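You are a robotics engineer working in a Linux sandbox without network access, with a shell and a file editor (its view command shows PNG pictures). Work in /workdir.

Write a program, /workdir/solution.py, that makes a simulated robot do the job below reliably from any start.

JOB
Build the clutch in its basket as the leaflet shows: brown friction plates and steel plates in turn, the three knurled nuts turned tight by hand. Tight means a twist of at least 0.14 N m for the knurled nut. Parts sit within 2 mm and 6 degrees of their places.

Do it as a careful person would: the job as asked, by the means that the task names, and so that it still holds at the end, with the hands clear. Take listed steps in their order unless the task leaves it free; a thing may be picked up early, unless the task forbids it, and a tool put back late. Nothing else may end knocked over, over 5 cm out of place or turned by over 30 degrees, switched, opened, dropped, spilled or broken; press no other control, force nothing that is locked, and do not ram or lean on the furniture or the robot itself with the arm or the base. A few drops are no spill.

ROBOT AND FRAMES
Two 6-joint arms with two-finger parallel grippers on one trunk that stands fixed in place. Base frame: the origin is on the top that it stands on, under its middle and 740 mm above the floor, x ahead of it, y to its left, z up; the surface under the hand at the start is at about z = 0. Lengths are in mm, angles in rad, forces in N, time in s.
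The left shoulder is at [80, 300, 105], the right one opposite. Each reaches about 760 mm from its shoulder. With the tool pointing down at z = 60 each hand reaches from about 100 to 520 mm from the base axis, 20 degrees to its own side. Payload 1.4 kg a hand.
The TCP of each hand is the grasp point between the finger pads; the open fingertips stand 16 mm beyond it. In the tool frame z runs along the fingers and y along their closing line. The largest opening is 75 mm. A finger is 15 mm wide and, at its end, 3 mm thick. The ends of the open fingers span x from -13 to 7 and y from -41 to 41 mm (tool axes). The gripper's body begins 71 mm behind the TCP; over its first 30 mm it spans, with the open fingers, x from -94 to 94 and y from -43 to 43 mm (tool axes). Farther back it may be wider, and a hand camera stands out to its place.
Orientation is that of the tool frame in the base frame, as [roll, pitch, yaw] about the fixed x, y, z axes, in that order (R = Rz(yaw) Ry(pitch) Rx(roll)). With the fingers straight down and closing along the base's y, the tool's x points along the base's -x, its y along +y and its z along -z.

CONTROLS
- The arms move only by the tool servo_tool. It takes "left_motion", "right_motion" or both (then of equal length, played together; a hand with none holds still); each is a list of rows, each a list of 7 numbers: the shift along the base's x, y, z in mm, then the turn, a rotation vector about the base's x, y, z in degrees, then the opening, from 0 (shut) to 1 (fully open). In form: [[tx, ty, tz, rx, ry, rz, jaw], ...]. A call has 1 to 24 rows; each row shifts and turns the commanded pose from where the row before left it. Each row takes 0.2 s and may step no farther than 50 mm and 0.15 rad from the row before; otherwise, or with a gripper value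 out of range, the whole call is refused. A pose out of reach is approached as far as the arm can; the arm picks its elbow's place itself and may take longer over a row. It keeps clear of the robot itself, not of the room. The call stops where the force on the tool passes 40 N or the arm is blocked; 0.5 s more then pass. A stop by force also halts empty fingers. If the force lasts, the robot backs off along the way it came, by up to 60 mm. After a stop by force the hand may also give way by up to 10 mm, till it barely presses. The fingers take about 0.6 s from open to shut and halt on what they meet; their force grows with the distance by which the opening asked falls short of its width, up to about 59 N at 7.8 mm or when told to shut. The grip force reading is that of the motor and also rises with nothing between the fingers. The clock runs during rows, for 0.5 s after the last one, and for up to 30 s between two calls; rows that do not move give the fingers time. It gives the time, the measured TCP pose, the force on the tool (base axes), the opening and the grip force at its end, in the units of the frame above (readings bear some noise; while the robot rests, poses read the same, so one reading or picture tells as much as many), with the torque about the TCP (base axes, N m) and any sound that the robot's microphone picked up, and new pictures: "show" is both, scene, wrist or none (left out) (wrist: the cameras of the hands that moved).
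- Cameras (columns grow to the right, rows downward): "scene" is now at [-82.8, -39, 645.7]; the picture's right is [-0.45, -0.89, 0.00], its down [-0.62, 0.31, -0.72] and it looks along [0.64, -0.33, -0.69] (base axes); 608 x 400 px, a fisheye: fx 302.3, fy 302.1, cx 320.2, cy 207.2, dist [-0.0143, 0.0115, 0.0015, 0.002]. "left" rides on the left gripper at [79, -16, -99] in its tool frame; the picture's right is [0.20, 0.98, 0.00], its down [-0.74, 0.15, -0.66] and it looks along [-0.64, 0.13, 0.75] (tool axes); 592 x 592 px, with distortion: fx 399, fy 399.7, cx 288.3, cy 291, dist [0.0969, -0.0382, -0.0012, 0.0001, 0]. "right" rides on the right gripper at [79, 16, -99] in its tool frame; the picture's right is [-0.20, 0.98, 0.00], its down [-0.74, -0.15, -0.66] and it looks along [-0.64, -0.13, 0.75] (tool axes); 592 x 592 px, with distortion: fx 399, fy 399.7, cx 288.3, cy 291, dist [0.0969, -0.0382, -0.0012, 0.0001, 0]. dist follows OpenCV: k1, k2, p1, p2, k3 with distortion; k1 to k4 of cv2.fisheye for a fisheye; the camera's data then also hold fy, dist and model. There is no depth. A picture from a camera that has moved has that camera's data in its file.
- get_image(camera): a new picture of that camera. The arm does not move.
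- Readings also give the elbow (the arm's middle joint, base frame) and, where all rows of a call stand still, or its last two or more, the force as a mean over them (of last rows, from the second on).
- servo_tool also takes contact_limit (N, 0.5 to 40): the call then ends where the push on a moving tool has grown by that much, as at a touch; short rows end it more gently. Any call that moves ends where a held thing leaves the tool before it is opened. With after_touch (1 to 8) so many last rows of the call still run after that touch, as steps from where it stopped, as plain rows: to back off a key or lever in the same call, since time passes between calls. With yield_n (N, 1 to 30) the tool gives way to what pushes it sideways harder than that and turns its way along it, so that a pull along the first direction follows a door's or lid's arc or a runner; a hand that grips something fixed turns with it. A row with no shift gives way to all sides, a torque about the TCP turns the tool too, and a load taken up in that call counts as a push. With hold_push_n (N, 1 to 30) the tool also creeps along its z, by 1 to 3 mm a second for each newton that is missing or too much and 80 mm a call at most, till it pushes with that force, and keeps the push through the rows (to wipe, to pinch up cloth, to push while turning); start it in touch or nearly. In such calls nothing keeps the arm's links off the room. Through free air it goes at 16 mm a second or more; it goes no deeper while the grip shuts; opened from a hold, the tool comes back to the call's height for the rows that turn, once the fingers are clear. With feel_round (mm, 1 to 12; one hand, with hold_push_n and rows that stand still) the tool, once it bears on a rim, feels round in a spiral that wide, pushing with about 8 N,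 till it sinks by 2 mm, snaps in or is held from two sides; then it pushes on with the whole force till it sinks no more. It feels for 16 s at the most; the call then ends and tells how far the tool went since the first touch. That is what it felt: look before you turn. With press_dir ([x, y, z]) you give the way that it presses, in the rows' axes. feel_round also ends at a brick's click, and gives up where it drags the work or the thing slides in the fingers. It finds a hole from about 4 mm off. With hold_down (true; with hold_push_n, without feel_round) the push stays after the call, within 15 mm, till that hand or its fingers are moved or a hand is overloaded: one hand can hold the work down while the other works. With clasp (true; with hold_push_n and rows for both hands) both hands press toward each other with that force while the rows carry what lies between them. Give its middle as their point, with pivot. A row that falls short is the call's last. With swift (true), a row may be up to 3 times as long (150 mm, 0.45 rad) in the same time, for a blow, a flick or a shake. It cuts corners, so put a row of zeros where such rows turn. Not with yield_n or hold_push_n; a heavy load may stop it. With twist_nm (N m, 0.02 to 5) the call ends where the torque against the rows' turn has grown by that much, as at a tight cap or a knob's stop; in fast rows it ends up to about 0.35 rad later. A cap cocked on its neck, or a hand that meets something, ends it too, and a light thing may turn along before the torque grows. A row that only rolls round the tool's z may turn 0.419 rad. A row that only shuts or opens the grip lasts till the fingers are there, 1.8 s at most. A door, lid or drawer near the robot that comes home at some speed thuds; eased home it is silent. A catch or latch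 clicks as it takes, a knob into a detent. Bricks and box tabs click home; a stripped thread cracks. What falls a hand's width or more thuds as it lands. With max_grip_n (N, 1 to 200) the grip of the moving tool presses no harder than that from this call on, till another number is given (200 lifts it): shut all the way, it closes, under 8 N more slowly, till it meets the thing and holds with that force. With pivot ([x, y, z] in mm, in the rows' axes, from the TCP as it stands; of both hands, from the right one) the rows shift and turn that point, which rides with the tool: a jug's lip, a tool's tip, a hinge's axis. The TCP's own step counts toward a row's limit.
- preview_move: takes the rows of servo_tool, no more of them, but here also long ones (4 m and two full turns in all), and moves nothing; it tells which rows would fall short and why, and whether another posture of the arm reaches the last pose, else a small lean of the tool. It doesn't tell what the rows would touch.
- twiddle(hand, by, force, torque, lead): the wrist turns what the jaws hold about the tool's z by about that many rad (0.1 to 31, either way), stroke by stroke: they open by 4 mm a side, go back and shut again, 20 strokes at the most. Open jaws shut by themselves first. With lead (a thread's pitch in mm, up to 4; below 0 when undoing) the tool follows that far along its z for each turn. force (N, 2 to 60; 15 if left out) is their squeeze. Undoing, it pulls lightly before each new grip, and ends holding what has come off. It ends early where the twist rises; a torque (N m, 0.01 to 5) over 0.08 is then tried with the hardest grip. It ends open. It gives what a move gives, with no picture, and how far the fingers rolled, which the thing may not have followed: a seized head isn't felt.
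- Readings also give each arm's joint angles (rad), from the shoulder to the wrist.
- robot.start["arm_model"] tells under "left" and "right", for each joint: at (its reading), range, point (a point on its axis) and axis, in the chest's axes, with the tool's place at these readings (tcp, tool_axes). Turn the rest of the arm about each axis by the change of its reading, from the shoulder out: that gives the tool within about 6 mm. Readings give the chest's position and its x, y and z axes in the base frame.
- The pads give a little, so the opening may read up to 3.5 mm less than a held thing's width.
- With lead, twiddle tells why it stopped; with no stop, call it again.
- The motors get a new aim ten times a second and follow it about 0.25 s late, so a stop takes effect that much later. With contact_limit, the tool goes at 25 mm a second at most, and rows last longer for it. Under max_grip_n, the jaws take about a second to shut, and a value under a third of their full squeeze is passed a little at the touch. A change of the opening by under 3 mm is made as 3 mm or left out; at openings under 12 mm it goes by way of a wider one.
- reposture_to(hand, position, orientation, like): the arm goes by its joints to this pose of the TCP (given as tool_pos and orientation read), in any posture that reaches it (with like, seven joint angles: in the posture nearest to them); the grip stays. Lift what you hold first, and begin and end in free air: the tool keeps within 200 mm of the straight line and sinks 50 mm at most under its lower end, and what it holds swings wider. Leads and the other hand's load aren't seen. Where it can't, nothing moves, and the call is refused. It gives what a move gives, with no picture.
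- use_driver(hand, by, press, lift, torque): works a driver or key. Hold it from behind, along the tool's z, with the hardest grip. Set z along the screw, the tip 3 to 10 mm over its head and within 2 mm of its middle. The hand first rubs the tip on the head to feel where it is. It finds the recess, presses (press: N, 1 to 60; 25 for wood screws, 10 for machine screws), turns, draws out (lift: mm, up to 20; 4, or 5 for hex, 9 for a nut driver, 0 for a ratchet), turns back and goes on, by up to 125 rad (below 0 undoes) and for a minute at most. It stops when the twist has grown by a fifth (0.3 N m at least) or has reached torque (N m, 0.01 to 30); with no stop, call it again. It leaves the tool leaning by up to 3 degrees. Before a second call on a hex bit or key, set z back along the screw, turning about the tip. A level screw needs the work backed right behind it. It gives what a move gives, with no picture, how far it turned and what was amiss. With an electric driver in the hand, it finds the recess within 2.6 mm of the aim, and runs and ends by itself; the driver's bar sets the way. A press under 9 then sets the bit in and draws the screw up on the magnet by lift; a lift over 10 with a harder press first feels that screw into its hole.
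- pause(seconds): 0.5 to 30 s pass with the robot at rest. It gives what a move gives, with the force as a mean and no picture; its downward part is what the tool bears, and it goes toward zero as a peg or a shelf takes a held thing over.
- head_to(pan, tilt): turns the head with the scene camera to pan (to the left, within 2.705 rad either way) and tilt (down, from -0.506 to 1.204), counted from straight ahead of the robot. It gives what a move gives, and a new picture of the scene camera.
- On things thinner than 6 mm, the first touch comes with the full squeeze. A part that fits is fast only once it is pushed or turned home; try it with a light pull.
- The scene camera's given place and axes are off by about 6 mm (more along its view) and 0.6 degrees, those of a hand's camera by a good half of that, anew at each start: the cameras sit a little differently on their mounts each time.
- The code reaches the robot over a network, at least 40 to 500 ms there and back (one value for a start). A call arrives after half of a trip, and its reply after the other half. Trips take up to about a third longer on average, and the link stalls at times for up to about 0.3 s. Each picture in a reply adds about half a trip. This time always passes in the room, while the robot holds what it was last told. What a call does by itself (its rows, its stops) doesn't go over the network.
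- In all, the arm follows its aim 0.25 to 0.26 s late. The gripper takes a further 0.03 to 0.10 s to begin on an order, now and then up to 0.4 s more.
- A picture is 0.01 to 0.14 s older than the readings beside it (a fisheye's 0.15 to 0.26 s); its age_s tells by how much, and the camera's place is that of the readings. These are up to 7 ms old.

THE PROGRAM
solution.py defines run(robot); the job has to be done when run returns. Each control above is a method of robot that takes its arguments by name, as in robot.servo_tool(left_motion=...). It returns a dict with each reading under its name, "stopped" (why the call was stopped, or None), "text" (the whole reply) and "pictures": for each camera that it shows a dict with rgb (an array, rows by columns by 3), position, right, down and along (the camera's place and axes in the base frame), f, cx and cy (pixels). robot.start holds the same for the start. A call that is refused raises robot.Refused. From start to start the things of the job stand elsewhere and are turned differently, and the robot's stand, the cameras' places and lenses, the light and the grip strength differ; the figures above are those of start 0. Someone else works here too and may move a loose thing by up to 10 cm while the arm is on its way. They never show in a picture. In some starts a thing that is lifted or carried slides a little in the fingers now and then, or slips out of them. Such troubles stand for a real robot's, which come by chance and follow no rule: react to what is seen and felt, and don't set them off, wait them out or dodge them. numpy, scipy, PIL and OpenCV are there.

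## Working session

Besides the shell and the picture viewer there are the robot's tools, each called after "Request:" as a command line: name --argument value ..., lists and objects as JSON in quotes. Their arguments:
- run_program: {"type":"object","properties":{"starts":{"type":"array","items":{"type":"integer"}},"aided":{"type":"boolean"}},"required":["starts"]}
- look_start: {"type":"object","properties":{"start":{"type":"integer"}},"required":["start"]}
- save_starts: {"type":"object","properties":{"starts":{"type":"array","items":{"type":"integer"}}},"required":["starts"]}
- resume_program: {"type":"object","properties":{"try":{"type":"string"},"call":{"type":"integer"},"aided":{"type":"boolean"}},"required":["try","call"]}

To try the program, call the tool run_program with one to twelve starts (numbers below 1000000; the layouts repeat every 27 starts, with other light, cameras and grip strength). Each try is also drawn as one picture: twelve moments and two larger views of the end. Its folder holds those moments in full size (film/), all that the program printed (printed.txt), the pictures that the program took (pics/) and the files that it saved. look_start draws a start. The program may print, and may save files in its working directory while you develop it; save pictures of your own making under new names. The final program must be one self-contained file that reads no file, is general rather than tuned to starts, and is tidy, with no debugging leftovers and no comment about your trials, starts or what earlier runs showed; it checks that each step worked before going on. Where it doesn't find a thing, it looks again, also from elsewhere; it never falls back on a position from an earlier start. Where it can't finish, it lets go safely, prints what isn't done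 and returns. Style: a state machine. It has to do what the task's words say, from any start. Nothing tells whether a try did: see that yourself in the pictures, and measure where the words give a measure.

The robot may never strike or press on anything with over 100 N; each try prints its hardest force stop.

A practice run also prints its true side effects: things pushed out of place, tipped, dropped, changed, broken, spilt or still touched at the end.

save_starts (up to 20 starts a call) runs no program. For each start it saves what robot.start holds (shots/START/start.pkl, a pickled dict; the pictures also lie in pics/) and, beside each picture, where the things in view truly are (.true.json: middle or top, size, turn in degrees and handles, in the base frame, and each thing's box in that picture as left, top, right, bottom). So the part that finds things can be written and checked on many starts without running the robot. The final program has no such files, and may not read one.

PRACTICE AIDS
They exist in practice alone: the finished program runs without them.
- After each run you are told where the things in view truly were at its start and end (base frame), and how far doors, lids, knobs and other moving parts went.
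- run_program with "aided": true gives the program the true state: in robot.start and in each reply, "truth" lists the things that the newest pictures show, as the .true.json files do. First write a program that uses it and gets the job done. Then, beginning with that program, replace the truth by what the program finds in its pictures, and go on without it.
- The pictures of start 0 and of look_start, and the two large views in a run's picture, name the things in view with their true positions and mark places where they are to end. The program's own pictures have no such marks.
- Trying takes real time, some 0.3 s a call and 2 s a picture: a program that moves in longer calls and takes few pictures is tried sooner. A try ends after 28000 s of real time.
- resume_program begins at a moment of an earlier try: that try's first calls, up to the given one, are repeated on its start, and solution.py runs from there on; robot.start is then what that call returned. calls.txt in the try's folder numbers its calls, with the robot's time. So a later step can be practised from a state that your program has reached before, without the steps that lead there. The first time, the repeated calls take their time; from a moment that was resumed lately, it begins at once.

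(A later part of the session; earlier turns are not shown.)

```bash
cd /workdir && cat src/a_geometry.py src/b_shapes.py src/c_vision.py
```

```text
"""Builds the clutch in its basket: plates, pressure plate, bearing, pin, springs, retainers and nuts.

Everything is reckoned in the frame of the work fixture: the origin on the table under the basket,
x toward the racks, z up. Edge models of the fixture and of the parts are fitted to the pictures;
the fits on the fixture also correct the arms' readings. A state machine finds each part, clears it,
takes it, lines it up over its place by sight, sets it and checks it.
"""
from dataclasses import dataclass, field
from itertools import product

import cv2
import numpy as np
from numpy import cos, pi, radians, sin
from numpy.linalg import inv, norm
from scipy.spatial import ConvexHull, cKDTree

# ---------------------------------------------------------------- geometry

UP = np.array([0.0, 0.0, 1.0])
DOWN = np.diag([-1.0, 1.0, -1.0])


def unit(v):
    v = np.asarray(v, float)
    return v / (norm(v, axis=-1, keepdims=True) + 1e-12)


def rx(a):
    return np.array([[1, 0, 0], [0, cos(a), -sin(a)], [0, sin(a), cos(a)]])


def ry(a):
    return np.array([[cos(a), 0, sin(a)], [0, 1, 0], [-sin(a), 0, cos(a)]])


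def rz(a):
    return np.array([[cos(a), -sin(a), 0], [sin(a), cos(a), 0], [0, 0, 1]])


def rot(v):
    return cv2.Rodrigues(np.array(v, float))[0]


def rotvec(R):
    v = np.array([R[2, 1] - R[1, 2], R[0, 2] - R[2, 0], R[1, 0] - R[0, 1]]) / 2
    c = (np.trace(R) - 1) / 2
    if c < -0.99:
        return cv2.Rodrigues(np.array(R, float))[0].ravel()
    return v * np.arctan2(norm(v), c) / norm(v) if norm(v) > 1e-9 else v


def swing(a, b):
    """The shortest turn that takes direction a to direction b."""
    a, b = unit(a), unit(b)
    axis = np.cross(a, b)
    if norm(axis) < 1e-6 and a @ b < 0:
        return rot(pi * unit(np.cross(a, [0.6, 0.8, 0.01])))
    return rot(unit(axis) * np.arctan2(norm(axis), a @ b))


def pose(R=None, p=(0, 0, 0)):
    T = np.eye(4)
    T[:3, 3] = p
    if R is not None:
        T[:3, :3] = R
    return T


def apply(T, points):
    return np.asarray(points, float) @ T[:3, :3].T + T[:3, 3]


def nudge(T, d):
    """T shifted by d[:3] and turned about its own origin by d[3:]."""
    return pose(rot(d[3:]) @ T[:3, :3], T[:3, 3] + d[:3])


def gap(A, B):
    """The nudge that takes A to B."""
    return np.r_[B[:3, 3] - A[:3, 3], rotvec(B[:3, :3] @ A[:3, :3].T)]


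def lifted(T, height):
    return pose(None, height * UP) @ T


def tilt(T):
    """Degrees between a thing's axis and the vertical."""
    return np.degrees(np.arccos(np.clip(T[2, 2], -1, 1)))


def spread(xy, z, lean, yaw):
    """A pose's covariance from its standard deviations in mm and degrees."""
    return np.diag(np.r_[xy, xy, z, radians([lean, lean, yaw])] ** 2)


def box(xs, ys, zs):
    """Corners of a box; the first four go round its face at zs[0]."""
    round_about = ((0, 0), (1, 0), (1, 1), (0, 1))
    return np.array([(xs[i], ys[j], z) for z in zs for i, j in round_about], float)


def faces(corners):
    return np.unique(ConvexHull(corners).equations.round(3), axis=0)


# ---------------------------------------------------------------- models of the things

class Shape:
    """A solid of turned profiles and convex blocks, with points along the edges that show."""

    def __init__(self, step=1.5):
        self.step = step
        self.points, self.tangents = np.zeros((0, 3)), np.zeros((0, 3))
        self.cones, self.blocks, self.corners, self.skins = [], [], [], {}

    def edge(self, points, tangents):
        self.points = np.vstack([self.points, points])
        self.tangents = np.vstack([self.tangents, tangents])
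        return self

    def circle(self, r, z, at=(0, 0), arc=(0, 360)):
        first, last = radians(arc)
        n = max(4, int(max(r, 3) * (last - first) / self.step))
        a = first + (np.arange(n) + 0.5) * (last - first) / n
        return self.edge(np.c_[at[0] + r * cos(a), at[1] + r * sin(a), 0 * a + z], np.c_[-sin(a), cos(a), 0 * a])

    def line(self, a, b):
        a, b = np.array(a, float), np.array(b, float)
        n = max(1, int(norm(b - a) / self.step + 0.37))
        return self.edge(a + np.outer((np.arange(n) + 0.5) / n, b - a), np.tile(unit(b - a), (n, 1)))

    def lathe(self, profile, rims, at=(0, 0), sides=True):
        """A profile of (r, z) turned about the vertical; rims lists the profile's points that show as edges."""
        for k in rims:
            self.circle(*profile[k], at)
        self.cones += [(*at, *a, *b, sides) for a, b in zip(profile, profile[1:])]
        return self

    def block(self, corners, edges=(), turn=0):
        corners = np.array(corners, float) @ rz(radians(turn)).T
        self.corners.append(corners)
        self.blocks.append(faces(corners))
        for path in edges:
            for a, b in zip(path, path[1:]):
                self.line(corners[a], corners[b])
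        return self

    def outline(self, eye):
        """Edge points and tangents, with the flanks of the turned solids as they show from the eye."""
        points, tangents = [self.points], [self.tangents]
        for x, y, r0, z0, r1, z1, sides in self.cones:
            if not sides or z1 - z0 < 1.4:
                continue
            e = eye[:2] - (x, y)
            k = (r0 + (r1 - r0) * (eye[2] - z0) / (z1 - z0)) / (norm(e) + 1e-9)
            if abs(k) >= 1:
                continue
            n = max(1, int((z1 - z0) / self.step + 0.37))
            for a in np.arctan2(e[1], e[0]) + np.array([-1, 1]) * np.arccos(k):
                low, high = (np.array([x + r * cos(a), y + r * sin(a), z]) for r, z in ((r0 + .02, z0), (r1 + .02, z1)))
                points.append(low + np.outer((np.arange(n) + 0.5) / n, high - low))
                tangents.append(np.tile(unit(high - low), (n, 1)))
        return np.vstack(points), np.vstack(tangents)

    def hides(self, eye, P, grow=-0.15):
        """Which of the points P the solid hides from the eye."""
        length = norm(eye - P, axis=1)
        D = (eye - P) / length[:, None]
        hidden = np.zeros(len(P), bool)
        with np.errstate(all='ignore'):
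            for x, y, r0, z0, r1, z1, _ in self.cones:
                X, Y = P[:, 0] - x, P[:, 1] - y
                if abs(z1 - z0) < 1e-3:
                    t = (z0 - P[:, 2]) / D[:, 2]
                    r = np.hypot(X + t * D[:, 0], Y + t * D[:, 1])
                    hidden |= (t > 0.5) & (t < length) & (r > min(r0, r1)) & (r < max(r0, r1))
                    continue
                slope = (r1 - r0) / (z1 - z0)
                r, w = r0 + slope * (P[:, 2] - z0), slope * D[:, 2]
                a, b = D[:, 0] ** 2 + D[:, 1] ** 2 - w * w, X * D[:, 0] + Y * D[:, 1] - r * w
                root = np.sqrt(b * b - a * (X * X + Y * Y - r * r))
                for t in ((root - b) / a, (-root - b) / a):
                    z = P[:, 2] + t * D[:, 2]
                    hidden |= (t > 0.5) & (t < length) & (z > min(z0, z1)) & (z < max(z0, z1))
            for planes in self.blocks:
                d = planes[:, :3] @ D.T
                t = (grow - planes[:, :3] @ P.T - planes[:, 3:]) / np.where(np.abs(d) < 1e-9, 1e-9, d)
                hidden |= np.maximum(np.where(d < 0, t, 0).max(0), 0) < np.minimum(np.where(d < 0, 1e9, t).min(0), length)
        return hidden

    def skin(self, step):
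        """Points all over the surface, about a step apart."""
        if step not in self.skins:
            points = []
            for x, y, r0, z0, r1, z1, _ in self.cones:
                for t in np.linspace(0, 1, int(np.hypot(r1 - r0, z1 - z0) / step) + 2):
                    r = r0 + t * (r1 - r0)
                    a = np.linspace(0, 2 * pi, int(2 * pi * r / step) + 6, endpoint=False)
                    points.append(np.c_[x + r * cos(a), y + r * sin(a), 0 * a + z0 + t * (z1 - z0)])
            for corners in self.corners:
                for a, b, c in corners[ConvexHull(corners).simplices]:
                    n = int(max(norm(a - b), norm(b - c), norm(c - a)) / step) + 2
                    s, t = (g.ravel() for g in np.meshgrid(*[np.linspace(0, 1, n)] * 2))
                    points.append((a + np.outer(s, b - a) + np.outer(t, c - a))[s + t < 1.0001])
            points = np.vstack(points)
            self.skins[step] = points[np.unique((points / (0.6 * step)).round(), axis=0, return_index=True)[1]]
        return self.skins[step]

    def size(self):
        """Centre and radius of a ball round the solid."""
        if 'ball' not in self.skins:
            points = self.skin(8)
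            centre = (points.min(0) + points.max(0)) / 2
            self.skins['ball'] = centre, norm(points - centre, axis=1).max() + 2
        return self.skins['ball']


POSTS = [rz(k * 2 * pi / 3) @ [26.45, 0, 0] for k in range(3)]
HUB_TOP, STUD_TOP, STACK_FLOOR = 57.45, 102.0, 36.5


def basket_shape():
    s = Shape().block(box((-67.85, 67.85), (-67.85, 67.85), (7, 0)), [(0, 1, 2, 3, 0)])
    for at in product((-60.4, 60.4), repeat=2):
        s.circle(4.2, 7.3, at)
    s.lathe([(63.5, 7), (63.5, 19), (58, 19), (58, 24), (0, 24)], (), sides=False)
    s.lathe([(51, 35.5), (51, STACK_FLOOR), (34.1, STACK_FLOOR), (34.1, 54.5), (32, HUB_TOP), (0, HUB_TOP)],
            (1, 3, 4), sides=False)
    levels = ((52.5, 8.93, 24), (57.55, 8.93, 24), (52.5, 8.93, 57.8), (57.55, 8.93, 57.8),
              (55.15, 14.65, 62), (57.55, 14.65, 62))
    for k, side in product(range(6), (1, -1)):
        corners = []
        for r, half_slot, z in levels:
            a = pi / 6 - np.arcsin(half_slot / r)
            corners += [(r, 0, z), (r * cos(a), side * r * sin(a), z)]
        s.block(corners, [(1, 5, 9, 11, 7, 3), (4, 5, 7), (8, 9), (10, 11)], 60 * k)
    spline = [(r, y, z) for z in (STACK_FLOOR, 53.75) for r in (33.1, 37.8) for y in (-4.5, 4.5)]
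    spline += [(r, y, HUB_TOP) for r in (33.5, 31.5) for y in (-0.6, 0.6)]
    for k in range(12):
        s.block(spline, [(2, 6, 8), (3, 7, 9), (6, 7), (2, 3)], 15 + 30 * k)
    for post in POSTS:
        s.lathe([(5, HUB_TOP), (5, 86.5), (3, 88.5), (3, 101.3), (2.3, STUD_TOP), (0, STUD_TOP)], (0, 1, 4), post[:2])
    return s


def stand_shape():
    s = Shape(2).lathe([(24, 0), (24, 3), (0, 3)], (1,)).circle(3, 3.2)
    for k in range(3):
        s.block(box((20, 55), (-3, 3), (12, 0)), [(0, 1, 2, 3, 0), (1, 5), (2, 6)], 120 * k)
    return s


def rack_shape():
    s = Shape(3).block(box((-22, 22), (-150, 150), (12, 0)), [(0, 1, 2, 3, 0)])
    for at in product((-16, 16), (-144, 144)):
        s.circle(2.7, 12.2, at)
    return s


def friction_shape():
    s = Shape().lathe([(51, -1.5), (51, 1.5), (38.5, 1.5), (38.5, -1.5), (51, -1.5)], ())
    s.circle(50.3, 1.5).circle(39, 1.5)
    for k in range(6):
        s.block(box((50.4, 57.5), (-7.75, 7.75), (1.5, -1.5)), [(0, 1, 2, 3)], 30 + 60 * k)
    for k in range(24):
        R = rz(radians(15 * k + 0.9))
        s.line(R @ [39, 0, 1.5], R @ [50.3, 0, 1.5])
    return s


def steel_shape():
    s = Shape().lathe([(51, -1), (51, 1), (38.5, 1), (38.5, -1), (51, -1)], (0, 1))
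    tooth = [(r, y, z) for z in (1, -1) for r, y in ((38.3, 3.65), (35, 3.25), (35, -3.25), (38.3, -3.65))]
    for k in range(12):
        s.circle(38.5, 1, arc=(30 * k + 5.4, 30 * k + 24.6)).block(tooth, [(0, 1, 2, 3)], 30 * k)
    return s


def pressure_shape():
    s = Shape().lathe([(0, -10), (51, -10), (51, -4), (15.7, -4), (15.7, 10), (14.3, 10), (13.3, 9), (13.3, 4), (0, 4)],
                      (1, 2, 3, 4, 5))
    for post in POSTS:
        s.circle(5.55, -4, post[:2])
    return s


def finger_shape(width):
    sections = ((16, -5, 7, 0, 2.8), (-10.5, -27.6, 6.6, 0.7, 7.7), (-35, -50.1, 6.9, 2.4, 17.6), (-71, -94, 7, 0, 18))
    s = Shape(1)
    for side in (1, -1):
        rings = [box((x0, x1), side * (width / 2 + np.array([y0, y1])), (z,)) for z, x0, x1, y0, y1 in sections]
        for k, edges in enumerate(([(4, 0, 1, 2, 6)], [(0, 4), (2, 6)], [])):
            s.block(np.vstack(rings[k:k + 2]), edges)
    return s


def turned(profile, rims):
    return Shape(0.8).lathe(profile, rims)


@dataclass(eq=False)
class Kind:
    """A kind of part. Its origin is its middle, its z the axis that points up once it is built in."""
    name: str
    count: int
    shape: Shape
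    radius: float
    half: float                 # half of its height
    colour: str
    bites: tuple                # how far below its top the fingertips reach, best first
    waist: tuple = None         # radius and middle height of the band that the fingers hold
    fold: int = 0               # degrees after which it looks the same again; 0 if it is round
    either_way: bool = True     # the same when upside down


FRICTION = Kind('friction plate', 4, friction_shape(), 51, 1.5, 'brown', (5.5, 2.6), fold=60)
STEEL = Kind('steel plate', 3, steel_shape(), 51, 1, 'metal', (5, 1.7), fold=30)
PRESSURE = Kind('pressure plate', 1, pressure_shape(), 51, 10, 'metal', (10, 7), (15.7, 4), 120, False)
BEARING = Kind('release bearing', 1, turned(
    [(4.9, -5), (12.3, -5), (13, -4.4), (13, 4.4), (12.9, 5), (10.6, 5), (7.3, 5), (4.9, 5), (4.9, -5)], (0, 1, 4, 5, 6, 7))
    .circle(10.6, -5).circle(7.3, -5), 13, 5, 'metal', (5.5, 7.5, 3.8), (13, 0))
PIN = Kind('lifter pin', 1, turned(
    [(0, -10), (4.55, -10), (4.55, -1.1), (7.4, -1.1), (7.4, 8.9), (5.9, 9.85), (0, 9.85)], (1, 3, 5)),
    7.5, 10, 'grey', (9, 6), (7.5, 4), either_way=False)
SPRING = Kind('spring', 3, turned(
    [(5.6, -14), (7.95, -14), (7.9, -13), (7.9, 13), (8.25, 14), (5.6, 14), (5.6, -14)], (0, 1, 4, 5)),
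    8.5, 14, 'red', (11, 7), (8.5, 5))
RETAINER = Kind('spring retainer', 3, turned(
    [(4.05, -2), (9.3, -2), (9.8, -1.6), (9.8, 1.6), (9.95, 2), (4.05, 2), (3.3, 0.8), (3.3, -0.8), (4.05, -2)], (0, 1, 4, 5)),
    10, 2, 'grey', (6.5, 3.6), (10, 0))
NUT = Kind('knurled nut', 3, turned(
    [(3, -7), (6.1, -7), (6.1, -3.4), (9.4, -3.4), (9.85, -2.8), (9.85, 6.4), (9.6, 7), (3, 7), (3, -7)], (0, 1, 2, 3, 6, 7)),
    10, 7, 'yellow', (9.5, 6), (10, 2), either_way=False)
PLATES = (FRICTION, STEEL, PRESSURE)
SMALL = (BEARING, PIN, SPRING, RETAINER, NUT)

BASKET, STAND, RACK = basket_shape(), stand_shape(), rack_shape()
STANDS = list(product((-110, 30), (-305, -165, 165, 305)))
FIXTURE = ([(BASKET, pose())] + [(STAND, pose(None, (x, y, 0))) for x, y in STANDS]
           + [(RACK, pose(None, (135, y, 0))) for y in (-240, 240)])
POCKETS = {NUT: [(135, -y, 10) for y in (115, 165, 215)], RETAINER: [(135, y, 20) for y in (115, 165, 215)]}

# The bench that the fixture is screwed to, and what stands on it.
BENCH = np.array([(-360, -700), (420, 700)])
WALL = Shape().block(box((415, 440), (-760, 760), (0, 500)))
BINS = Shape().block(box((226, 405), (-625, -398), (0, 78)))
LEAFLET = Shape(5).block([(x, y, z) for x, z in ((0, 0), (134, 265), (193, 0)) for y in (-210, 210)], [(0, 1, 3, 2, 0)])
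POLE = Shape().lathe([(52, 0), (52, 12), (32, 12), (32, 620), (0, 620)], ())
ARM_PLATE = Shape().block(box((-38, 38), (-104, 104), (0, 5)))
ARM_COLUMN = Shape().lathe([(45, 0), (45, 70), (68, 140), (68, 420), (0, 420)], ())


@dataclass(eq=False)
class Part:
    kind: Kind
    T: np.ndarray
    sure: float = 0.0           # pixels to a millimetre in the best picture that its model has fitted
    view: np.ndarray = None     # the camera's pose in the last picture that showed it
    built: bool = False
    tries: int = 0
    moves: int = 0              # how often it has been put down
    barred: list = field(default_factory=list)   # tool poses that have failed on it

    @property
    def p(self):
        return self.T[:3, 3]


# ---------------------------------------------------------------- pictures and edge fits

@dataclass
class Fit:
    T: np.ndarray
    score: float = 0.0          # how much of the outline lies on edges of the picture
    count: int = 0              # edge points in sight
    info: np.ndarray = None     # what the picture tells of the pose (an inverse covariance)


class View:
    """A picture, its lens, its camera's pose T, and the known solids that may stand in front of things."""

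    def __init__(self, picture):
        self.rgb = np.ascontiguousarray(picture['rgb'])
        u, _, vt = np.linalg.svd(np.array([picture['right'], picture['down'], picture['along']], float).T)
        self.given = self.T = pose(u @ vt, picture['position'])
        self.focal = np.array([picture['f'], picture.get('fy', picture['f'])])
        self.centre = np.array([picture['cx'], picture['cy']])
        self.dist = np.array(picture['dist'], float)
        self.fisheye = picture['model'] == 'fisheye'
        self.soft = cv2.GaussianBlur(22 * np.sqrt(self.rgb.astype(np.float32) + 12), (0, 0), 0.7)
        self.solids, self.cache = [], {}

    @property
    def eye(self):
        return self.T[:3, 3]

    def project(self, P):
        X, k = (np.asarray(P, float) - self.eye) @ self.T[:3, :3], self.dist
        if self.fisheye:
            r = np.hypot(X[..., 0], X[..., 1]) + 1e-9
            t = np.arctan2(r, X[..., 2])
            scale = t * np.polyval([k[3], k[2], k[1], k[0], 1], t * t) / r
            return X[..., :2] * scale[..., None] * self.focal + self.centre
        z = np.maximum(X[..., 2], 1e-3)
        x, y = X[..., 0] / z, X[..., 1] / z
        r2 = np.minimum(x * x + y * y, 1.6)
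        g = 1 + r2 * (k[0] + r2 * (k[1] + r2 * k[4]))
        return np.stack([x * g + 2 * k[2] * x * y + k[3] * (r2 + 2 * x * x),
                         y * g + 2 * k[3] * x * y + k[2] * (r2 + 2 * y * y)], -1) * self.focal + self.centre

    def rays(self, uv):
        uv = np.asarray(uv, float)
        lens = np.array([[self.focal[0], 0, self.centre[0]], [0, self.focal[1], self.centre[1]], [0, 0, 1]])
        undistort = cv2.fisheye.undistortPoints if self.fisheye else cv2.undistortPoints
        flat = undistort(uv.reshape(-1, 1, 2), lens, self.dist).reshape(uv.shape)
        return unit(np.concatenate([flat, np.ones(flat.shape[:-1] + (1,))], -1)) @ self.T[:3, :3].T

    def ground(self, uv, z):
        """Where the pixels' rays meet the height z."""
        d = self.rays(uv)
        return self.eye + d * ((z - self.eye[2]) / np.minimum(d[..., 2], -1e-3))[..., None]

    def scale(self, p):
        """Pixels to a millimetre at p."""
        return self.focal[0] / norm(p - self.eye)

    def framed(self, uv, border=3):
        return np.all((uv > border) & (uv < np.array(self.rgb.shape[1::-1]) - 1 - border), axis=-1)

    def behind(self, shape, T, P, grow=0.5):
        """Which points a solid hides."""
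        centre, radius = shape.size()
        back = inv(T)
        eye, Q = apply(back, self.eye), apply(back, P)
        rays = unit(Q - eye)
        hidden = (centre - eye) @ (centre - eye) - (rays @ (centre - eye)) ** 2 < (radius + grow) ** 2
        if hidden.any():
            hidden[hidden] = shape.hides(eye, Q[hidden], grow)
        return hidden

    def shows(self, P, but=None):
        """Which points are in the picture, with no known solid (but those of one owner) in front of them."""
        seen = self.framed(self.project(P))
        if not seen.any():
            return seen
        middle = P[seen].mean(0)
        line, width = middle - self.eye, norm(P[seen] - middle, axis=1).max()
        for owner, shape, T in self.solids:
            centre, radius = shape.size()
            offset = apply(T, centre) - self.eye
            apart = norm(offset - line * np.clip(offset @ line / (line @ line), 0, 1))
            if owner is not but and apart < radius + width:
                seen[seen] = ~self.behind(shape, T, P[seen])
        return seen

    def edges(self, shape, T, but=None):
        """The shape's edge points that are in sight, and their tangents, in its own frame."""
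        eye = apply(inv(T), self.eye)
        P, D = shape.outline(eye)
        keep = norm(np.cross(unit(P - eye), D), axis=1) > 0.3
        keep[keep] = ~shape.hides(eye, P[keep])
        keep[keep] = self.shows(apply(T, P[keep]), but)
        return P[keep], D[keep]

    def trace(self, P, D):
        """Pixels and picture normals of edge points."""
        uv = self.project(P)
        return uv, unit(self.project(P + 0.2 * D) - uv)[:, ::-1] * [1, -1]

    def steps(self, uv, normal, reach):
        """The strongest changes of colour along each normal: their offsets and weights."""
        s = np.arange(-reach - 0.5, reach + 0.6, 0.5)
        line, along = uv[:, None] + s[:, None] * normal[:, None], 1.2 * normal[:, None, ::-1] * [1, -1]
        a, b, c = (sample(self.soft, line + k * along) for k in (-1, 0, 1))
        mean = (a + b + c) / 3
        g = np.maximum(norm(mean[:, 2:] - mean[:, :-2], axis=-1) - norm(c - a, axis=-1)[:, 1:-1] / 2.4, 0)
        left, mid, right = g[:, :-2], g[:, 1:-1], g[:, 2:]
        peak = np.where((mid > left) & (mid >= right) & (mid > 3), mid, 0)
        at = s[2:-2] + 0.25 * (left - right) / np.minimum(left - 2 * mid + right, -1e-6) * (peak > 0)
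        best = np.argsort(-peak, 1)[:, :4]
        peak = np.take_along_axis(peak, best, 1)
        return np.take_along_axis(at, best, 1), peak / (peak + 12)

    def fit(self, shape, T, cov, prior=None, sigmas=(4, 2.5, 1.5, 1, 0.7), but=None):
        """Draws the shape from T onto the picture's edges; cov is how far it may be from the prior pose."""
        prior, stiffness = T if prior is None else prior, inv(cov)
        for k, sigma in enumerate(sigmas):
            if k % 2 == 0:
                P, D = self.edges(shape, T, but)
            if len(P) < 8:
                return Fit(T)
            X = apply(T, P)
            uv, normal = self.trace(X, D @ T[:3, :3].T)
            at, strength = self.steps(uv, normal, int(2.5 * sigma + 2))
            G = np.stack([((self.project(X + 0.01 * e) - uv) * normal).sum(1) * 100 for e in np.eye(3)], 1)
            J, off, d = np.c_[G, np.cross(X - T[:3, 3], G)], gap(prior, T), np.zeros(6)
            for _ in range(8):
                pull = strength * np.exp(-0.5 * ((at - (J @ d)[:, None]) / sigma) ** 2)
                total = pull.sum(1)
                found = total / (total + 0.25)
                weight = found / (2 * sigma ** 2)
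                info = J.T @ (J * weight[:, None])
                d = np.linalg.solve(info + stiffness,
                                    J.T @ (weight * (pull * at).sum(1) / (total + 1e-9)) - stiffness @ off)
            T = nudge(T, d)
        return Fit(T, found.mean(), len(P), info)

    def grain(self):
        """The edges' directions as doubled angles, weighted by how clear the edges are."""
        if 'grain' not in self.cache:
            gx, gy = cv2.Sobel(self.soft, -1, 1, 0) / 8, cv2.Sobel(self.soft, -1, 0, 1) / 8
            xx, yy, xy = (gx * gx).sum(2), (gy * gy).sum(2), (gx * gy).sum(2)
            m = np.sqrt(xx + yy) + 1e-6
            weight = (m > 2) / ((m + 8) * m)
            self.cache['grain'] = cv2.GaussianBlur(np.dstack([(xx - yy) * weight, 2 * xy * weight]), (0, 0), 1.5)
        return self.cache['grain']

    def slide(self, shape, T, reach, but=None):
        """Slides the shape across the picture, by up to reach pixels, to where its outline matches best."""
        P, D = self.edges(shape, T, but)
        if len(P) < 8:
            return Fit(T)
        uv, n = self.trace(apply(T, P), D @ T[:3, :3].T)
        pixel = uv.round().astype(int)
        (x0, y0), (x1, y1) = pixel.min(0), pixel.max(0) + 1
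        template = np.zeros((y1 - y0, x1 - x0, 2), np.float32)
        np.add.at(template, (pixel[:, 1] - y0, pixel[:, 0] - x0),
                  np.c_[n[:, 0] ** 2 - n[:, 1] ** 2, 2 * n[:, 0] * n[:, 1]])
        padded = cv2.copyMakeBorder(self.grain(), *[reach] * 4, cv2.BORDER_CONSTANT)
        match = cv2.matchTemplate(padded[y0:y1 + 2 * reach, x0:x1 + 2 * reach], template, cv2.TM_CCORR) / len(P)
        _, score, _, place = cv2.minMaxLoc(match)
        turn = swing(*self.rays([uv.mean(0), uv.mean(0) + place - reach]))
        return Fit(pose(turn, self.eye - turn @ self.eye) @ T, score, len(P))

    def search(self, shape, guesses, cov, reach, keep=4, but=None):
        """The best fit from several guesses."""
        slid = sorted((self.slide(shape, T, reach, but) for T in guesses), key=lambda f: -f.score)
        return max((self.fit(shape, f.T, cov, but=but) for f in slid[:keep]), key=lambda f: f.score)


def sample(image, uv):
    uv = np.asarray(uv, np.float32)
    grid = uv if uv.ndim == 3 else uv[None]
    values = cv2.remap(image, grid[..., 0], grid[..., 1], cv2.INTER_LINEAR, borderMode=cv2.BORDER_REPLICATE)
    return values if uv.ndim == 3 else values[0]


class Group:
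    """Several placed shapes, fitted as one."""

    def __init__(self, members):
        self.members = members

    def outline(self, eye):
        points, tangents = [], []
        for shape, T in self.members:
            own_eye = apply(inv(T), eye)
            P, D = shape.outline(own_eye)
            keep = ~shape.hides(own_eye, P)
            points.append(apply(T, P[keep]))
            tangents.append(D[keep] @ T[:3, :3].T)
        return np.vstack(points), np.vstack(tangents)

    def hides(self, eye, P):
        return (norm(P[:, :2], axis=1) > 90) & BASKET.hides(eye, P)


KIT = Group(FIXTURE)
```

```bash
cd /workdir && cat src/d_arm.py src/e_plan.py
```

```text
# ---------------------------------------------------------------- the arms

LOWEST = np.array([-2.583, -1.536, 0.27, -1.536, 0.035, -2.059])
HIGHEST = np.array([3.019, 2.059, 3.054, 1.536, 3.107, 2.059])
OPEN = 75.0
ROWS = 24

# An arm's errors: its stand (6), its joints' zeros (6), their sag (3), its hand (6), and what changes from place to place (6).
ERROR_SIZES = np.r_[12, 12, 8, radians([0.7, 0.7, 1.2]), radians([2.5] * 6), radians([0.5] * 3),
                    2, 2, 2, radians([0.6] * 3), 0.8, 0.8, 0.8, radians([0.25] * 3)]
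LOCAL = slice(21, 27)


class Arm:
    """One arm: its kinematics, what has been learnt of their errors, and its moves."""

    def __init__(self, robot, hand):
        self.robot, self.hand, self.sign = robot, hand, 1 if hand == 'right' else -1
        self.foot = np.array([60.0, -300 * self.sign, 105])
        self.stand = pose()         # the robot's base frame in the fixture's frame
        self.errors, self.cov = np.zeros(27), np.diag(ERROR_SIZES ** 2)
        self.mount = None           # the camera in the tool frame
        self.calibrated = False
        self.jaw = OPEN
        self.q = self.cut_short = None
        self.read(robot.start)
        self.aim = self.reading     # where the commands so far would bring the tool, as it is read

    # -- the arm as it is read

    def chain(self, q):
        """The places of shoulder, elbow and both wrist joints, and the tool's pose, in the base frame."""
        R = rz(self.sign * q[0])
        joints = [self.foot + R @ [20, 0, 0]]
        for angle, link in zip(q[1:4], ([0, 0, 264], [-60, 0, 245], [0, 0, 74])):
            R = R @ ry(angle)
            joints.append(joints[-1] + R @ link)
        R = R @ rx(self.sign * (q[4] - pi / 2)) @ rz(self.sign * q[5])
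        return np.array(joints), pose(R, joints[-1] + R @ [44, 0, 166.3])

    def angles(self, T):
        """Joint angles for a tool pose in the base frame; beyond reach the elbow comes out straight."""
        R = T[:3, :3]
        wrist = T[:3, 3] - R @ [44, 0, 166.3] - self.foot
        azimuth = np.arctan2(wrist[1], wrist[0])
        local = rz(-azimuth) @ R
        lean, pitch = -np.arcsin(np.clip(local[1, 2], -1, 1)), np.arctan2(local[0, 2], local[2, 2]) % (2 * pi)
        rest = rx(-lean) @ ry(-pitch) @ local
        u, v = np.hypot(*wrist[:2]) - 20 - 74 * sin(pitch), wrist[2] - 74 * cos(pitch)
        forearm = np.hypot(60, 245)
        bend = np.arccos(np.clip((u * u + v * v - 264 ** 2 - forearm ** 2) / (2 * 264 * forearm), -1, 1))
        shoulder = np.arctan2(u, v) - np.arctan2(forearm * sin(bend), 264 + forearm * cos(bend))
        elbow = bend + np.arctan2(60, 245)
        return np.array([self.sign * azimuth, shoulder, elbow, pitch - shoulder - elbow,
                         pi / 2 + self.sign * lean, self.sign * np.arctan2(rest[1, 0], rest[0, 0])])

    def read(self, reply):
        roll, pitch, yaw = reply[self.hand + '_orientation']
        reading = pose(rz(yaw) @ ry(pitch) @ rx(roll), reply[self.hand + '_tool_pos'])
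        if self.q is not None:
            self.forget(norm(gap(self.reading, reading) * [1, 1, 1, 150, 150, 150]))
        self.reading, self.q = reading, self.angles(reading)
        self.width, self.force = reply[self.hand + '_width'], np.array(reply[self.hand + '_ft_force'])
        return reply

    # -- the arm as it truly stands

    @staticmethod
    def bent(q, errors):
        """How far the joints truly stand from their readings."""
        hand, forearm, upper_arm = 150 * sin(q[1:4].sum()), 250 * sin(q[1] + q[2] - 0.24), 264 * sin(q[1])
        levers = np.array([upper_arm + forearm + hand, forearm + hand, hand]) / 400
        return errors[6:12] + np.r_[0, errors[12:15] * levers, 0, 0]

    def ends(self, errors):
        return nudge(self.stand, errors[:6]), nudge(pose(), errors[15:21] + errors[LOCAL])

    def tool(self, q=None, errors=None):
        """The tool's true pose at the readings q."""
        q, errors = self.q if q is None else q, self.errors if errors is None else errors
        stand, hand = self.ends(errors)
        return stand @ self.chain(q + self.bent(q, errors))[1] @ hand

    def joints(self, q):
        return apply(self.ends(self.errors)[0], self.chain(q + self.bent(q, self.errors))[0])

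    def base(self):
        return apply(self.ends(self.errors)[0], self.foot)

    def solve(self, T, margin=0.04):
        """The readings at which the tool truly has the pose T, or None."""
        stand, hand = self.ends(self.errors)
        true = self.angles(inv(stand) @ T @ inv(hand))
        q = true - self.bent(true - self.bent(true, self.errors), self.errors)
        within = np.all(q > LOWEST + margin) and np.all(q < HIGHEST - margin) and true[2] > LOWEST[2]
        return q if within else None

    def facing(self, p, pitch=0, roll=0):
        """A tool pose at p, leaning away from the arm's base by pitch degrees."""
        out = np.asarray(p, float) - self.base()
        return pose(rz(np.arctan2(out[1], out[0])) @ ry(-radians(pitch)) @ rz(radians(roll)) @ DOWN, p)

    def forget(self, travel):
        """What was learnt for one place fades as the arm moves on."""
        fade = np.ones(27)
        fade[LOCAL] = np.exp(-0.03 - travel / 120) if travel > 0.3 else 1
        self.errors = self.errors * fade
        self.cov = self.cov * np.outer(fade, fade) + np.diag((1 - fade ** 2) * ERROR_SIZES ** 2)

    def sensitivity(self):
        """How each error moves the fixture as the hand's camera sees it."""
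        back = inv(self.tool())
        return np.array([gap(pose(), self.tool(errors=self.errors + 1e-4 * e) @ back) for e in np.eye(27)]).T / -1e-4

    def learn(self, J, fit):
        """Takes in where a picture shows the fixture."""
        S, gain, info = J @ self.cov @ J.T, self.cov @ J.T, 0.05 * fit.info
        self.errors = self.errors + gain @ np.linalg.solve(S, gap(pose(), fit.T))
        self.cov = self.cov - gain @ info @ inv(S @ info + np.eye(6)) @ gain.T
        self.cov = (self.cov + self.cov.T) / 2

    # -- moves

    def play(self, path, trust=0.35, **options):
        """Runs through the joint readings in path, a row for each; with no path it stands still for a row.

        The joints trail their command. A share (trust) of what they then lack is taken as lasting, and is
        made up for in the next move.
        """
        poses = [self.chain(q)[1] for q in path] or [self.aim]
        while True:
            part, poses = poses[:ROWS], poses[ROWS:]
            steps = [gap(a, b) for a, b in zip([self.aim] + part, part)]
            rows = [[*map(float, np.r_[d[:3], np.degrees(d[3:])]), self.jaw / OPEN] for d in steps]
            reply = self.read(self.robot.servo_tool(**{self.hand + '_motion': rows}, **options))
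            self.cut_short = reply['stopped'] or next((str(reply[k]) for k in reply if 'out of reach' in k), None)
            self.aim = self.reading if self.cut_short else part[-1]
            if self.cut_short or not poses:
                self.aim = nudge(self.aim, trust * gap(self.aim, self.reading))
                return reply

    def between(self, a, b, step):
        """Joint readings from a to b, so that the tool steps no farther than step."""
        poses = [self.chain(a + t * (b - a))[1] for t in np.linspace(0, 1, 9)]
        steps = np.array([gap(A, B) for A, B in zip(poses, poses[1:])])
        n = int(8 * max(norm(steps[:, :3], axis=1).max() / step, norm(steps[:, 3:], axis=1).max() / 0.138)) + 1
        return [a + (b - a) * (k + 1) / n for k in range(n)]

    def follow(self, route, step=42, **options):
        """Goes through the joint readings of a route."""
        legs = zip([self.angles(self.aim)] + route, route)
        return self.play([q for a, b in legs for q in self.between(a, b, step)], **options)

    def glide(self, *goals, step=12, **options):
        """Goes in straight lines through true poses."""
        start, route = self.tool(self.angles(self.aim)), []
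        for goal in goals:
            d = gap(start, goal)
            n = int(max(norm(d[:3]) / step, norm(d[3:]) / 0.12)) + 1
            route += [self.solve(nudge(start, d * (k + 1) / n), -0.01) for k in range(n)]
            start = goal
        if route[-1] is None:
            raise Trouble('the %s arm cannot reach that far' % self.hand)
        return self.follow([q for q in route if q is not None], **options)

    def settle(self, goal, sideways, upward, tries=3):
        """Works off what the soft joints leave between the tool and its goal."""
        for _ in range(tries):
            d = gap(goal, self.tool())
            if norm(d[:2]) < sideways and abs(d[2]) < upward and norm(d[3:]) < radians(1):
                break
            self.aim = nudge(self.aim, 0.5 * gap(self.aim, self.reading))
            self.glide(goal)

    def grip(self, width, **options):
        self.jaw = float(np.clip(width, 0, OPEN))
        return self.play([], 0, **options)


class Trouble(Exception):
    """A step did not work."""


# ---------------------------------------------------------------- room to move

FINGER = finger_shape(0)
BODY = box((-94, 10), (-45, 45), (-71, -180))
FLIP = pose(rx(pi))
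SPANS = np.linspace(0, 1, 10)[:, None]
HOVER = 45.0
SIGHT = 440.0                   # how far a hand's camera makes out the parts


def camera_body(sign):
    axes = np.array([[-0.2 * sign, 0.98, 0], [-0.74, -0.15 * sign, -0.66], [-0.64, -0.13 * sign, 0.75]])
    return np.vstack([box((-20, 20), (-18, 22), (0, -24)) @ axes + [79, 16 * sign, -99], box((8, 12), (-20, 20), (-90, -150))])


HAND_CORNERS = {sign: [BODY, camera_body(sign)] for sign in (1, -1)}
HAND_FACES = {sign: [faces(c) for c in corners] for sign, corners in HAND_CORNERS.items()}


def outside(hulls, P):
    """How far each point lies outside the nearest of some convex hulls."""
    return np.min([(planes[:, :3] @ P.T + planes[:, 3:]).max(0) for planes in hulls], axis=0)


def finger_room(P, narrow, wide):
    """How far each point (tool frame) is from the fingers as they go from one opening to another."""
    y = np.abs(P[:, 1]) - narrow / 2
    y = np.where(y < 1.4, y, np.maximum(y - (wide - narrow) / 2, 1.4))
    return outside(FINGER.blocks[:3], np.c_[P[:, 0], y, P[:, 2]])


def meets_itself(arm, q):
    """Whether the arm is at the end of a joint's range, or its hand too near its own foot or upper arm."""
    joints, T = arm.chain(q)
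    if np.any(q < LOWEST - 0.01) or np.any(q > HIGHEST + 0.01) or (joints[3] - arm.foot) @ rz(arm.sign * q[0])[:, 0] < 75:
        return True
    if norm((T[:3, 3] - arm.foot)[:2]) > 250:
        return False
    foot, upper_arm = (apply(inv(T), P) for P in (arm.foot - SPANS * 105 * UP, joints[0] + SPANS * (joints[1] - joints[0])))
    body, camera = ([planes] for planes in HAND_FACES[arm.sign])
    gaps = (outside(body, np.vstack([foot, upper_arm])).min() - 65, outside(camera, foot).min() - 46,
            outside(camera, upper_arm).min() - 30, finger_room(foot, 60, 60).min() - 60)
    return min(gaps) < 0


class Space:
    """Points on all that an arm must keep clear of; they lie close together round the place of work."""

    def __init__(self, solids, work=None):
        clouds = []
        for shape, T in solids:
            centre, radius = shape.size()
            step, pad = (15, 7) if radius > 170 else (7, 1.5)
            P = apply(T, shape.skin(step))
            if work is not None and radius <= 170 and norm(apply(T, centre) - work) < radius + 70:
                fine = apply(T, shape.skin(2))
                fine = fine[(norm(fine - work, axis=1) < 70) & (fine[:, 2] > work[2] - 20)]
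                clouds.append(np.c_[fine, np.zeros(len(fine))])
                P = P[norm(P - work, axis=1) > 66]
            clouds.append(np.c_[P, np.full(len(P), pad)])
        cloud = np.vstack(clouds)
        self.points, self.pads = cloud[cloud[:, 2] > 0.5, :3], cloud[cloud[:, 2] > 0.5, 3]
        self.tree = cKDTree(self.points)
        self.tall = cKDTree(self.points[self.points[:, 2] > 60])

    def near(self, T, centre, radius):
        found = self.tree.query_ball_point(apply(T, centre), radius)
        return apply(inv(T), self.points[found]), self.pads[found]

    def room(self, arm, q, narrow, wide, load=None):
        """The least clearance of the arm at the readings q, with its fingers between two openings."""
        T, joints = arm.tool(q), arm.joints(q)
        if meets_itself(arm, q):
            return -50.0
        links = [a + SPANS * (b - a) for a, b in zip(joints, joints[1:])]
        rooms = [apply(T, np.vstack(HAND_CORNERS[arm.sign]))[:, 2].min() - 1,
                 apply(T, box((-5, 7), (-wide / 2 - 2.8, wide / 2 + 2.8), (16,)))[:, 2].min() + 2.5,
                 self.tall.query(np.vstack(links), distance_upper_bound=120)[0].min() - 50]
        P, pads = self.near(T, [-20, 0, -20], 105)
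        if len(P):
            rooms.append((finger_room(P, narrow, wide) - pads).min())
        P, pads = self.near(T, [0, 0, -120], 150)
        if len(P):
            rooms.append((outside(HAND_FACES[arm.sign], P) - pads).min() - 3)
        if load is not None:
            kind, held = load
            P, pads = self.near(T @ held, [0, 0, 0], kind.radius + 50)
            rooms.append((T @ held)[2, 3] - kind.half - kind.radius * sin(radians(tilt(T @ held))))
            if len(P):
                reach = kind.radius + (6.5 if kind is FRICTION else 0)
                rooms.append((np.maximum(norm(P[:, :2], axis=1) - reach, np.abs(P[:, 2]) - kind.half) - pads).min())
        return min(rooms)

    def clear(self, arm, q, p):
        """Whether the hand's camera has a free line of sight to p."""
        eye = (arm.tool(q) @ arm.mount)[:3, 3]
        line = eye + np.outer(np.linspace(0, 1 - 70 / norm(p - eye), 25), p - eye)
        return self.tree.query(line)[0].min() > 14

    def route(self, arm, goal, load=None):
        """Joint readings that lead from where the arm is to the goal, clear of everything."""
        def room(q):
            return self.room(arm, q, arm.width if load else min(arm.width, arm.jaw), max(arm.width, 0 if load else arm.jaw), load)

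        start = arm.q
        need = min(20, room(start) - 1, room(goal) - 1)
        ways = [[]] + [[raised(arm, start, h), raised(arm, goal, h)] for h in (30, 60, 100, 150)]
        ways += [[raised(arm, start, h), folded(start[0]), folded(goal[0]), raised(arm, goal, h)] for h in (0, 60, 120)]
        best, best_room = None, -np.inf
        for way in ways:
            least = np.inf
            for q in (q for a, b in zip([start] + way, way + [goal]) for q in arm.between(a, b, 25)):
                least = min(least, room(q))
                if least < min(need, best_room):
                    break
            if least >= need:
                return way + [goal]
            if least > best_room:
                best, best_room = way, least
        if best_room < min(need, 4):
            raise Trouble('the %s arm finds no free way' % arm.hand)
        return best + [goal]


def folded(turn):
    """Joint readings with the hand drawn in, high over the table."""
    return np.array([turn, -0.35, 1.75, 1.45, pi / 2, 0.0])


def raised(arm, q, height):
    """Joint readings with the tool that much higher: straight up, or else by leaning the shoulder back."""
    straight = arm.solve(lifted(arm.tool(q), height))
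    if straight is not None:
        return straight
    lever = max(norm(arm.tool(q)[:2, 3] - arm.base()[:2]) - 20, 150)
    return q - np.array([0, height / lever, 0, 0, 0, 0])


def viewpoints(arm, p, distance, rolls=(0, 45, -45, 90, -90)):
    """Joint readings at which the hand's camera sees p from that far, in front of the fingers; the best first."""
    sight = arm.mount[:3, :3] @ unit([0, -0.33, 1])
    found = []
    for pitch, roll in product((-36, -24, -12, 0, 12, 24, 36), rolls):
        R = arm.facing(p, pitch, roll)[:3, :3]
        q = arm.solve(pose(R, p - R @ (arm.mount[:3, 3] + distance * sight)), 0.08)
        if q is not None:
            found.append((abs(pitch + 10) + abs(roll) / 5, q))
    return [q for _, q in sorted(found, key=lambda f: f[0])]


def covered(arm, q, P):
    """Which points the hand's camera would see well at the readings q."""
    X = apply(inv(arm.tool(q) @ arm.mount), P)
    u, v = (X[:, :2] / np.maximum(X[:, 2:], 1)).T
    beside_fingers = (np.abs(u) < 0.6) & (v > -0.6) & (v < -0.12)
    return (norm(X, axis=1) < SIGHT - 60) & (beside_fingers | ((np.abs(u) < 0.24) & (np.abs(v) < 0.25)))


def outlooks(arm, space, cells, variant):
    """Joint readings that have stretches of the given cells in view; each variant views them in another way."""
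    distance, rolls = ((290, (0, 45, -45, 90, -90)), (240, (50, -50, 0, -100)), (260, (-60, 100, 20)))[variant % 3]
    cells = cells[norm((cells - arm.base())[:, :2], axis=1) < 760]
    found = []
    for p in cells[np.unique(cells[:, :2] // 70, axis=0, return_index=True)[1]]:
        for roll in rolls:
            free = (q for q in viewpoints(arm, p, distance, [roll]) if space.room(arm, q, OPEN, OPEN) > 25)
            q = next(free, None)
            if q is not None and space.clear(arm, q, p):
                found.append(q)
                break
    return found


# ---------------------------------------------------------------- grips

@dataclass(eq=False)
class Grip:
    held: np.ndarray            # the part's pose in the tool frame
    width: float                # the opening on the part
    loose: float                # the opening that just frees it
    cost: float = 0.0

    @property
    def slant(self):
        """Degrees between the tool and the part's axis."""
        return 180 - tilt(self.held)

    @property
    def squeeze(self):
        return OPEN if self.loose < self.width else 0.0


def grips(kind):
    """The ways to hold a kind of part: round its waist, or a ring from inside or by its wall."""
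    if kind.waist:
        turns = range(0, kind.fold, 10) if kind.fold else [0]
        spots = [(a, 0, 2 * kind.waist[0], 2 * kind.waist[0] + 9, 0) for a in turns]
    elif kind is FRICTION:
        spots = [(a, 0, 69, 61, 0) for a in range(0, 60, 10)] + [(0, y, 19, 28, 3) for y in (-48, 48)]
    else:
        spots = [(0, y, 16, 25, 0) for y in (-43, 43)]
    widest = 50 if kind in PLATES else 90 if kind.either_way else 175
    slants = [s for a in [0, 8, 15, 22, 30, 36, 41, 45, 49, 53, 60, 75, 90, 105, 120, 135, 150, 165] if a <= widest
              for s in {a, -a}]
    found = []
    for slant, (rank, bite), (turn, y, width, loose, cost) in product(slants, enumerate(kind.bites), spots):
        R = ry(-radians(slant)) @ DOWN
        pad = np.array([0.5 + np.clip(4.2 * sin(radians(slant)), -3, 3), 0, 12.3])
        below = -((np.array([[-5, 0, 16], [7, 0, 16]]) - pad) @ R.T)[:, 2].min()
        height = kind.half - bite + below
        if abs(slant) > 55:
            height, pad = kind.waist[1] + 2 * rank, pad - [0, 0, 1]
        tool = pose(rz(radians(turn))) @ pose(R, np.array([0, y, height]) - R @ pad)
        found.append(Grip(inv(tool), width, loose, cost + 1.5 * rank))
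    return found


GRIPS = {kind: grips(kind) for kind in PLATES + SMALL}


def likenesses(kind, T, toward):
    """The poses in which a part looks as it does at T. A round one's begin with the x axis level, or toward a bearing."""
    found = []
    for S in [T, T @ FLIP] if kind.either_way else [T]:
        if kind.either_way and S[2, 2] < -0.5:
            continue
        if not kind.fold:
            level = np.cross(UP, S[:3, 2]) if 8 < tilt(S) < 172 else np.cross(UP, toward)
            local = S[:3, :3].T @ level
            S = S @ pose(rz(np.arctan2(local[1], local[0]) - pi / 2))
        found += [S @ pose(rz(radians(a))) for a in range(0, 360, kind.fold or 15)]
    return found


@dataclass
class Goal:
    """Where a part is to be let go."""
    T: np.ndarray
    entry: float = 0.0          # how much higher it first meets something
    hover: float = HOVER        # how much higher it is clear of everything
    fall: float = 0.0           # how much higher it may be let go
    cost: float = 0.0
    seat: bool = False          # its place in the clutch, not a spot on the table


@dataclass
class Plan:
    cost: float
    arm: Arm
    grip: Grip
    take: np.ndarray            # the part's pose as it is taken
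    goal: Goal
    put: np.ndarray             # the part's pose as it is let go


def posture_cost(arm, q):
    near_limit = np.maximum(0.2 - np.minimum(q - LOWEST, HIGHEST - q), 0)
    return 0.5 * q[5] ** 2 + 2 * (q[4] - pi / 2) ** 2 + 40 * (near_limit ** 2).sum()


def cramped(room):
    return np.inf if room < 0.3 else 0.6 * max(4 - room, 0) ** 2


def best_put(arm, kind, grip, goal, space):
    """The cost and the pose of the best way to let a gripped part go at a goal."""
    options = []
    for T in likenesses(kind, goal.T, goal.T[:3, 3] - arm.base()):
        tool = T @ inv(grip.held)
        q = arm.solve(tool) if tool[2, 2] < -0.45 else None
        if q is not None and (not goal.seat or arm.solve(lifted(tool, goal.hover), 0.02) is not None):
            options.append((posture_cost(arm, q), T))
    best = np.inf, None
    for cost, T in sorted(options, key=lambda o: o[0])[:10]:
        for fall in np.arange(0, goal.fall + 0.1, 1.5):
            q = arm.solve(lifted(T @ inv(grip.held), fall))
            if cost + 0.5 * fall >= best[0] or q is None:
                break
            room = space.room(arm, q, *sorted((grip.width, grip.loose))) + (1.5 if goal.fall else 0)
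            if cost + 0.5 * fall + cramped(room) < best[0]:
                best = cost + 0.5 * fall + cramped(room), lifted(T, fall)
    return best


def make_plan(arm, part, goals, solids, bound=np.inf):
    """The cheapest way for an arm to bring a part to one of the goals, if one is cheaper than bound."""
    kind, here = part.kind, Space(solids, part.p)
    poses = likenesses(kind, part.T, part.p - arm.base())
    own = kind.shape.skin(2)
    options = []
    for grip in GRIPS[kind]:
        least = grip.cost + min(goal.cost + slant_cost(kind, grip, goal) for goal in goals)
        for T in poses if least < bound else []:
            tool = T @ inv(grip.held)
            q = arm.solve(tool, 0.02) if tool[2, 2] < -0.5 and abs(tool[2, 1]) < 0.5 else None
            if q is not None and all(norm(gap(tool, bad) / [4, 4, 2, .2, .2, .2]) > 1 for bad in part.barred):
                cost = posture_cost(arm, q) + 5 * (1 + tool[2, 2]) + 12 * tool[2, 1] ** 2
                options.append((least + cost, grip.cost + cost, grip, T, q))
    best, puts, spaces = None, {}, {}
    for least, cost, grip, T, q in sorted(options, key=lambda o: o[0]):
        if least >= bound:
            break
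        if puts.get(grip, (0,))[0] + cost >= bound:
            continue
        if kind in PLATES and finger_room(apply(grip.held, own), grip.loose, grip.loose).min() < 1.5:
            puts[grip] = np.inf, None, None
            continue
        openings = sorted((grip.width, grip.loose))
        cost += cramped(here.room(arm, q, *openings))
        if cost >= bound or min(here.room(arm, raised(arm, q, h), *openings) for h in (12, 28, HOVER)) < 0.3:
            continue
        if grip not in puts:
            puts[grip] = np.inf, None, None
            for k, goal in enumerate(goals):
                extra = goal.cost + slant_cost(kind, grip, goal)
                if extra < min(puts[grip][0], bound):
                    if k not in spaces:
                        spaces[k] = Space(solids, goal.T[:3, 3])
                    put_cost, put = best_put(arm, kind, grip, goal, spaces[k])
                    if put_cost + extra < puts[grip][0]:
                        puts[grip] = put_cost + extra, goal, put
        if cost + puts[grip][0] < bound:
            bound = cost + puts[grip][0]
            best = Plan(bound, arm, grip, T, *puts[grip][1:])
    return best


def slant_cost(kind, grip, goal):
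    """Parts go into the clutch best with the tool along their axis; a nut has to be turned that way."""
    if not goal.seat:
        return grip.slant / 40 if tilt(goal.T) < 45 else 0
    if grip.slant > (16 if kind is NUT else 42):
        return np.inf
    return grip.slant / (1 if kind is NUT else 10 if kind in (FRICTION, STEEL) else 4)


def renew(plan, part, solids):
    """Fits a plan to where its part has been seen since; tells whether the plan still holds."""
    arm, grip = plan.arm, plan.grip
    take = min(likenesses(part.kind, part.T, part.p - arm.base()), key=lambda T: norm(gap(plan.take, T)[3:]))
    if not part.kind.fold:
        take = pose(swing(plan.take[:3, 2], take[:3, 2]) @ plan.take[:3, :3], part.p)
    q, d = arm.solve(take @ inv(grip.held), 0.0), gap(plan.take, take)
    if q is None or norm(d[:3]) > 14 or norm(d[3:]) > radians(12):
        return False
    plan.take, space = take, Space(solids, part.p)
    return min(space.room(arm, raised(arm, q, h), *sorted((grip.width, grip.loose))) for h in (0, 12, 28)) > 0
```

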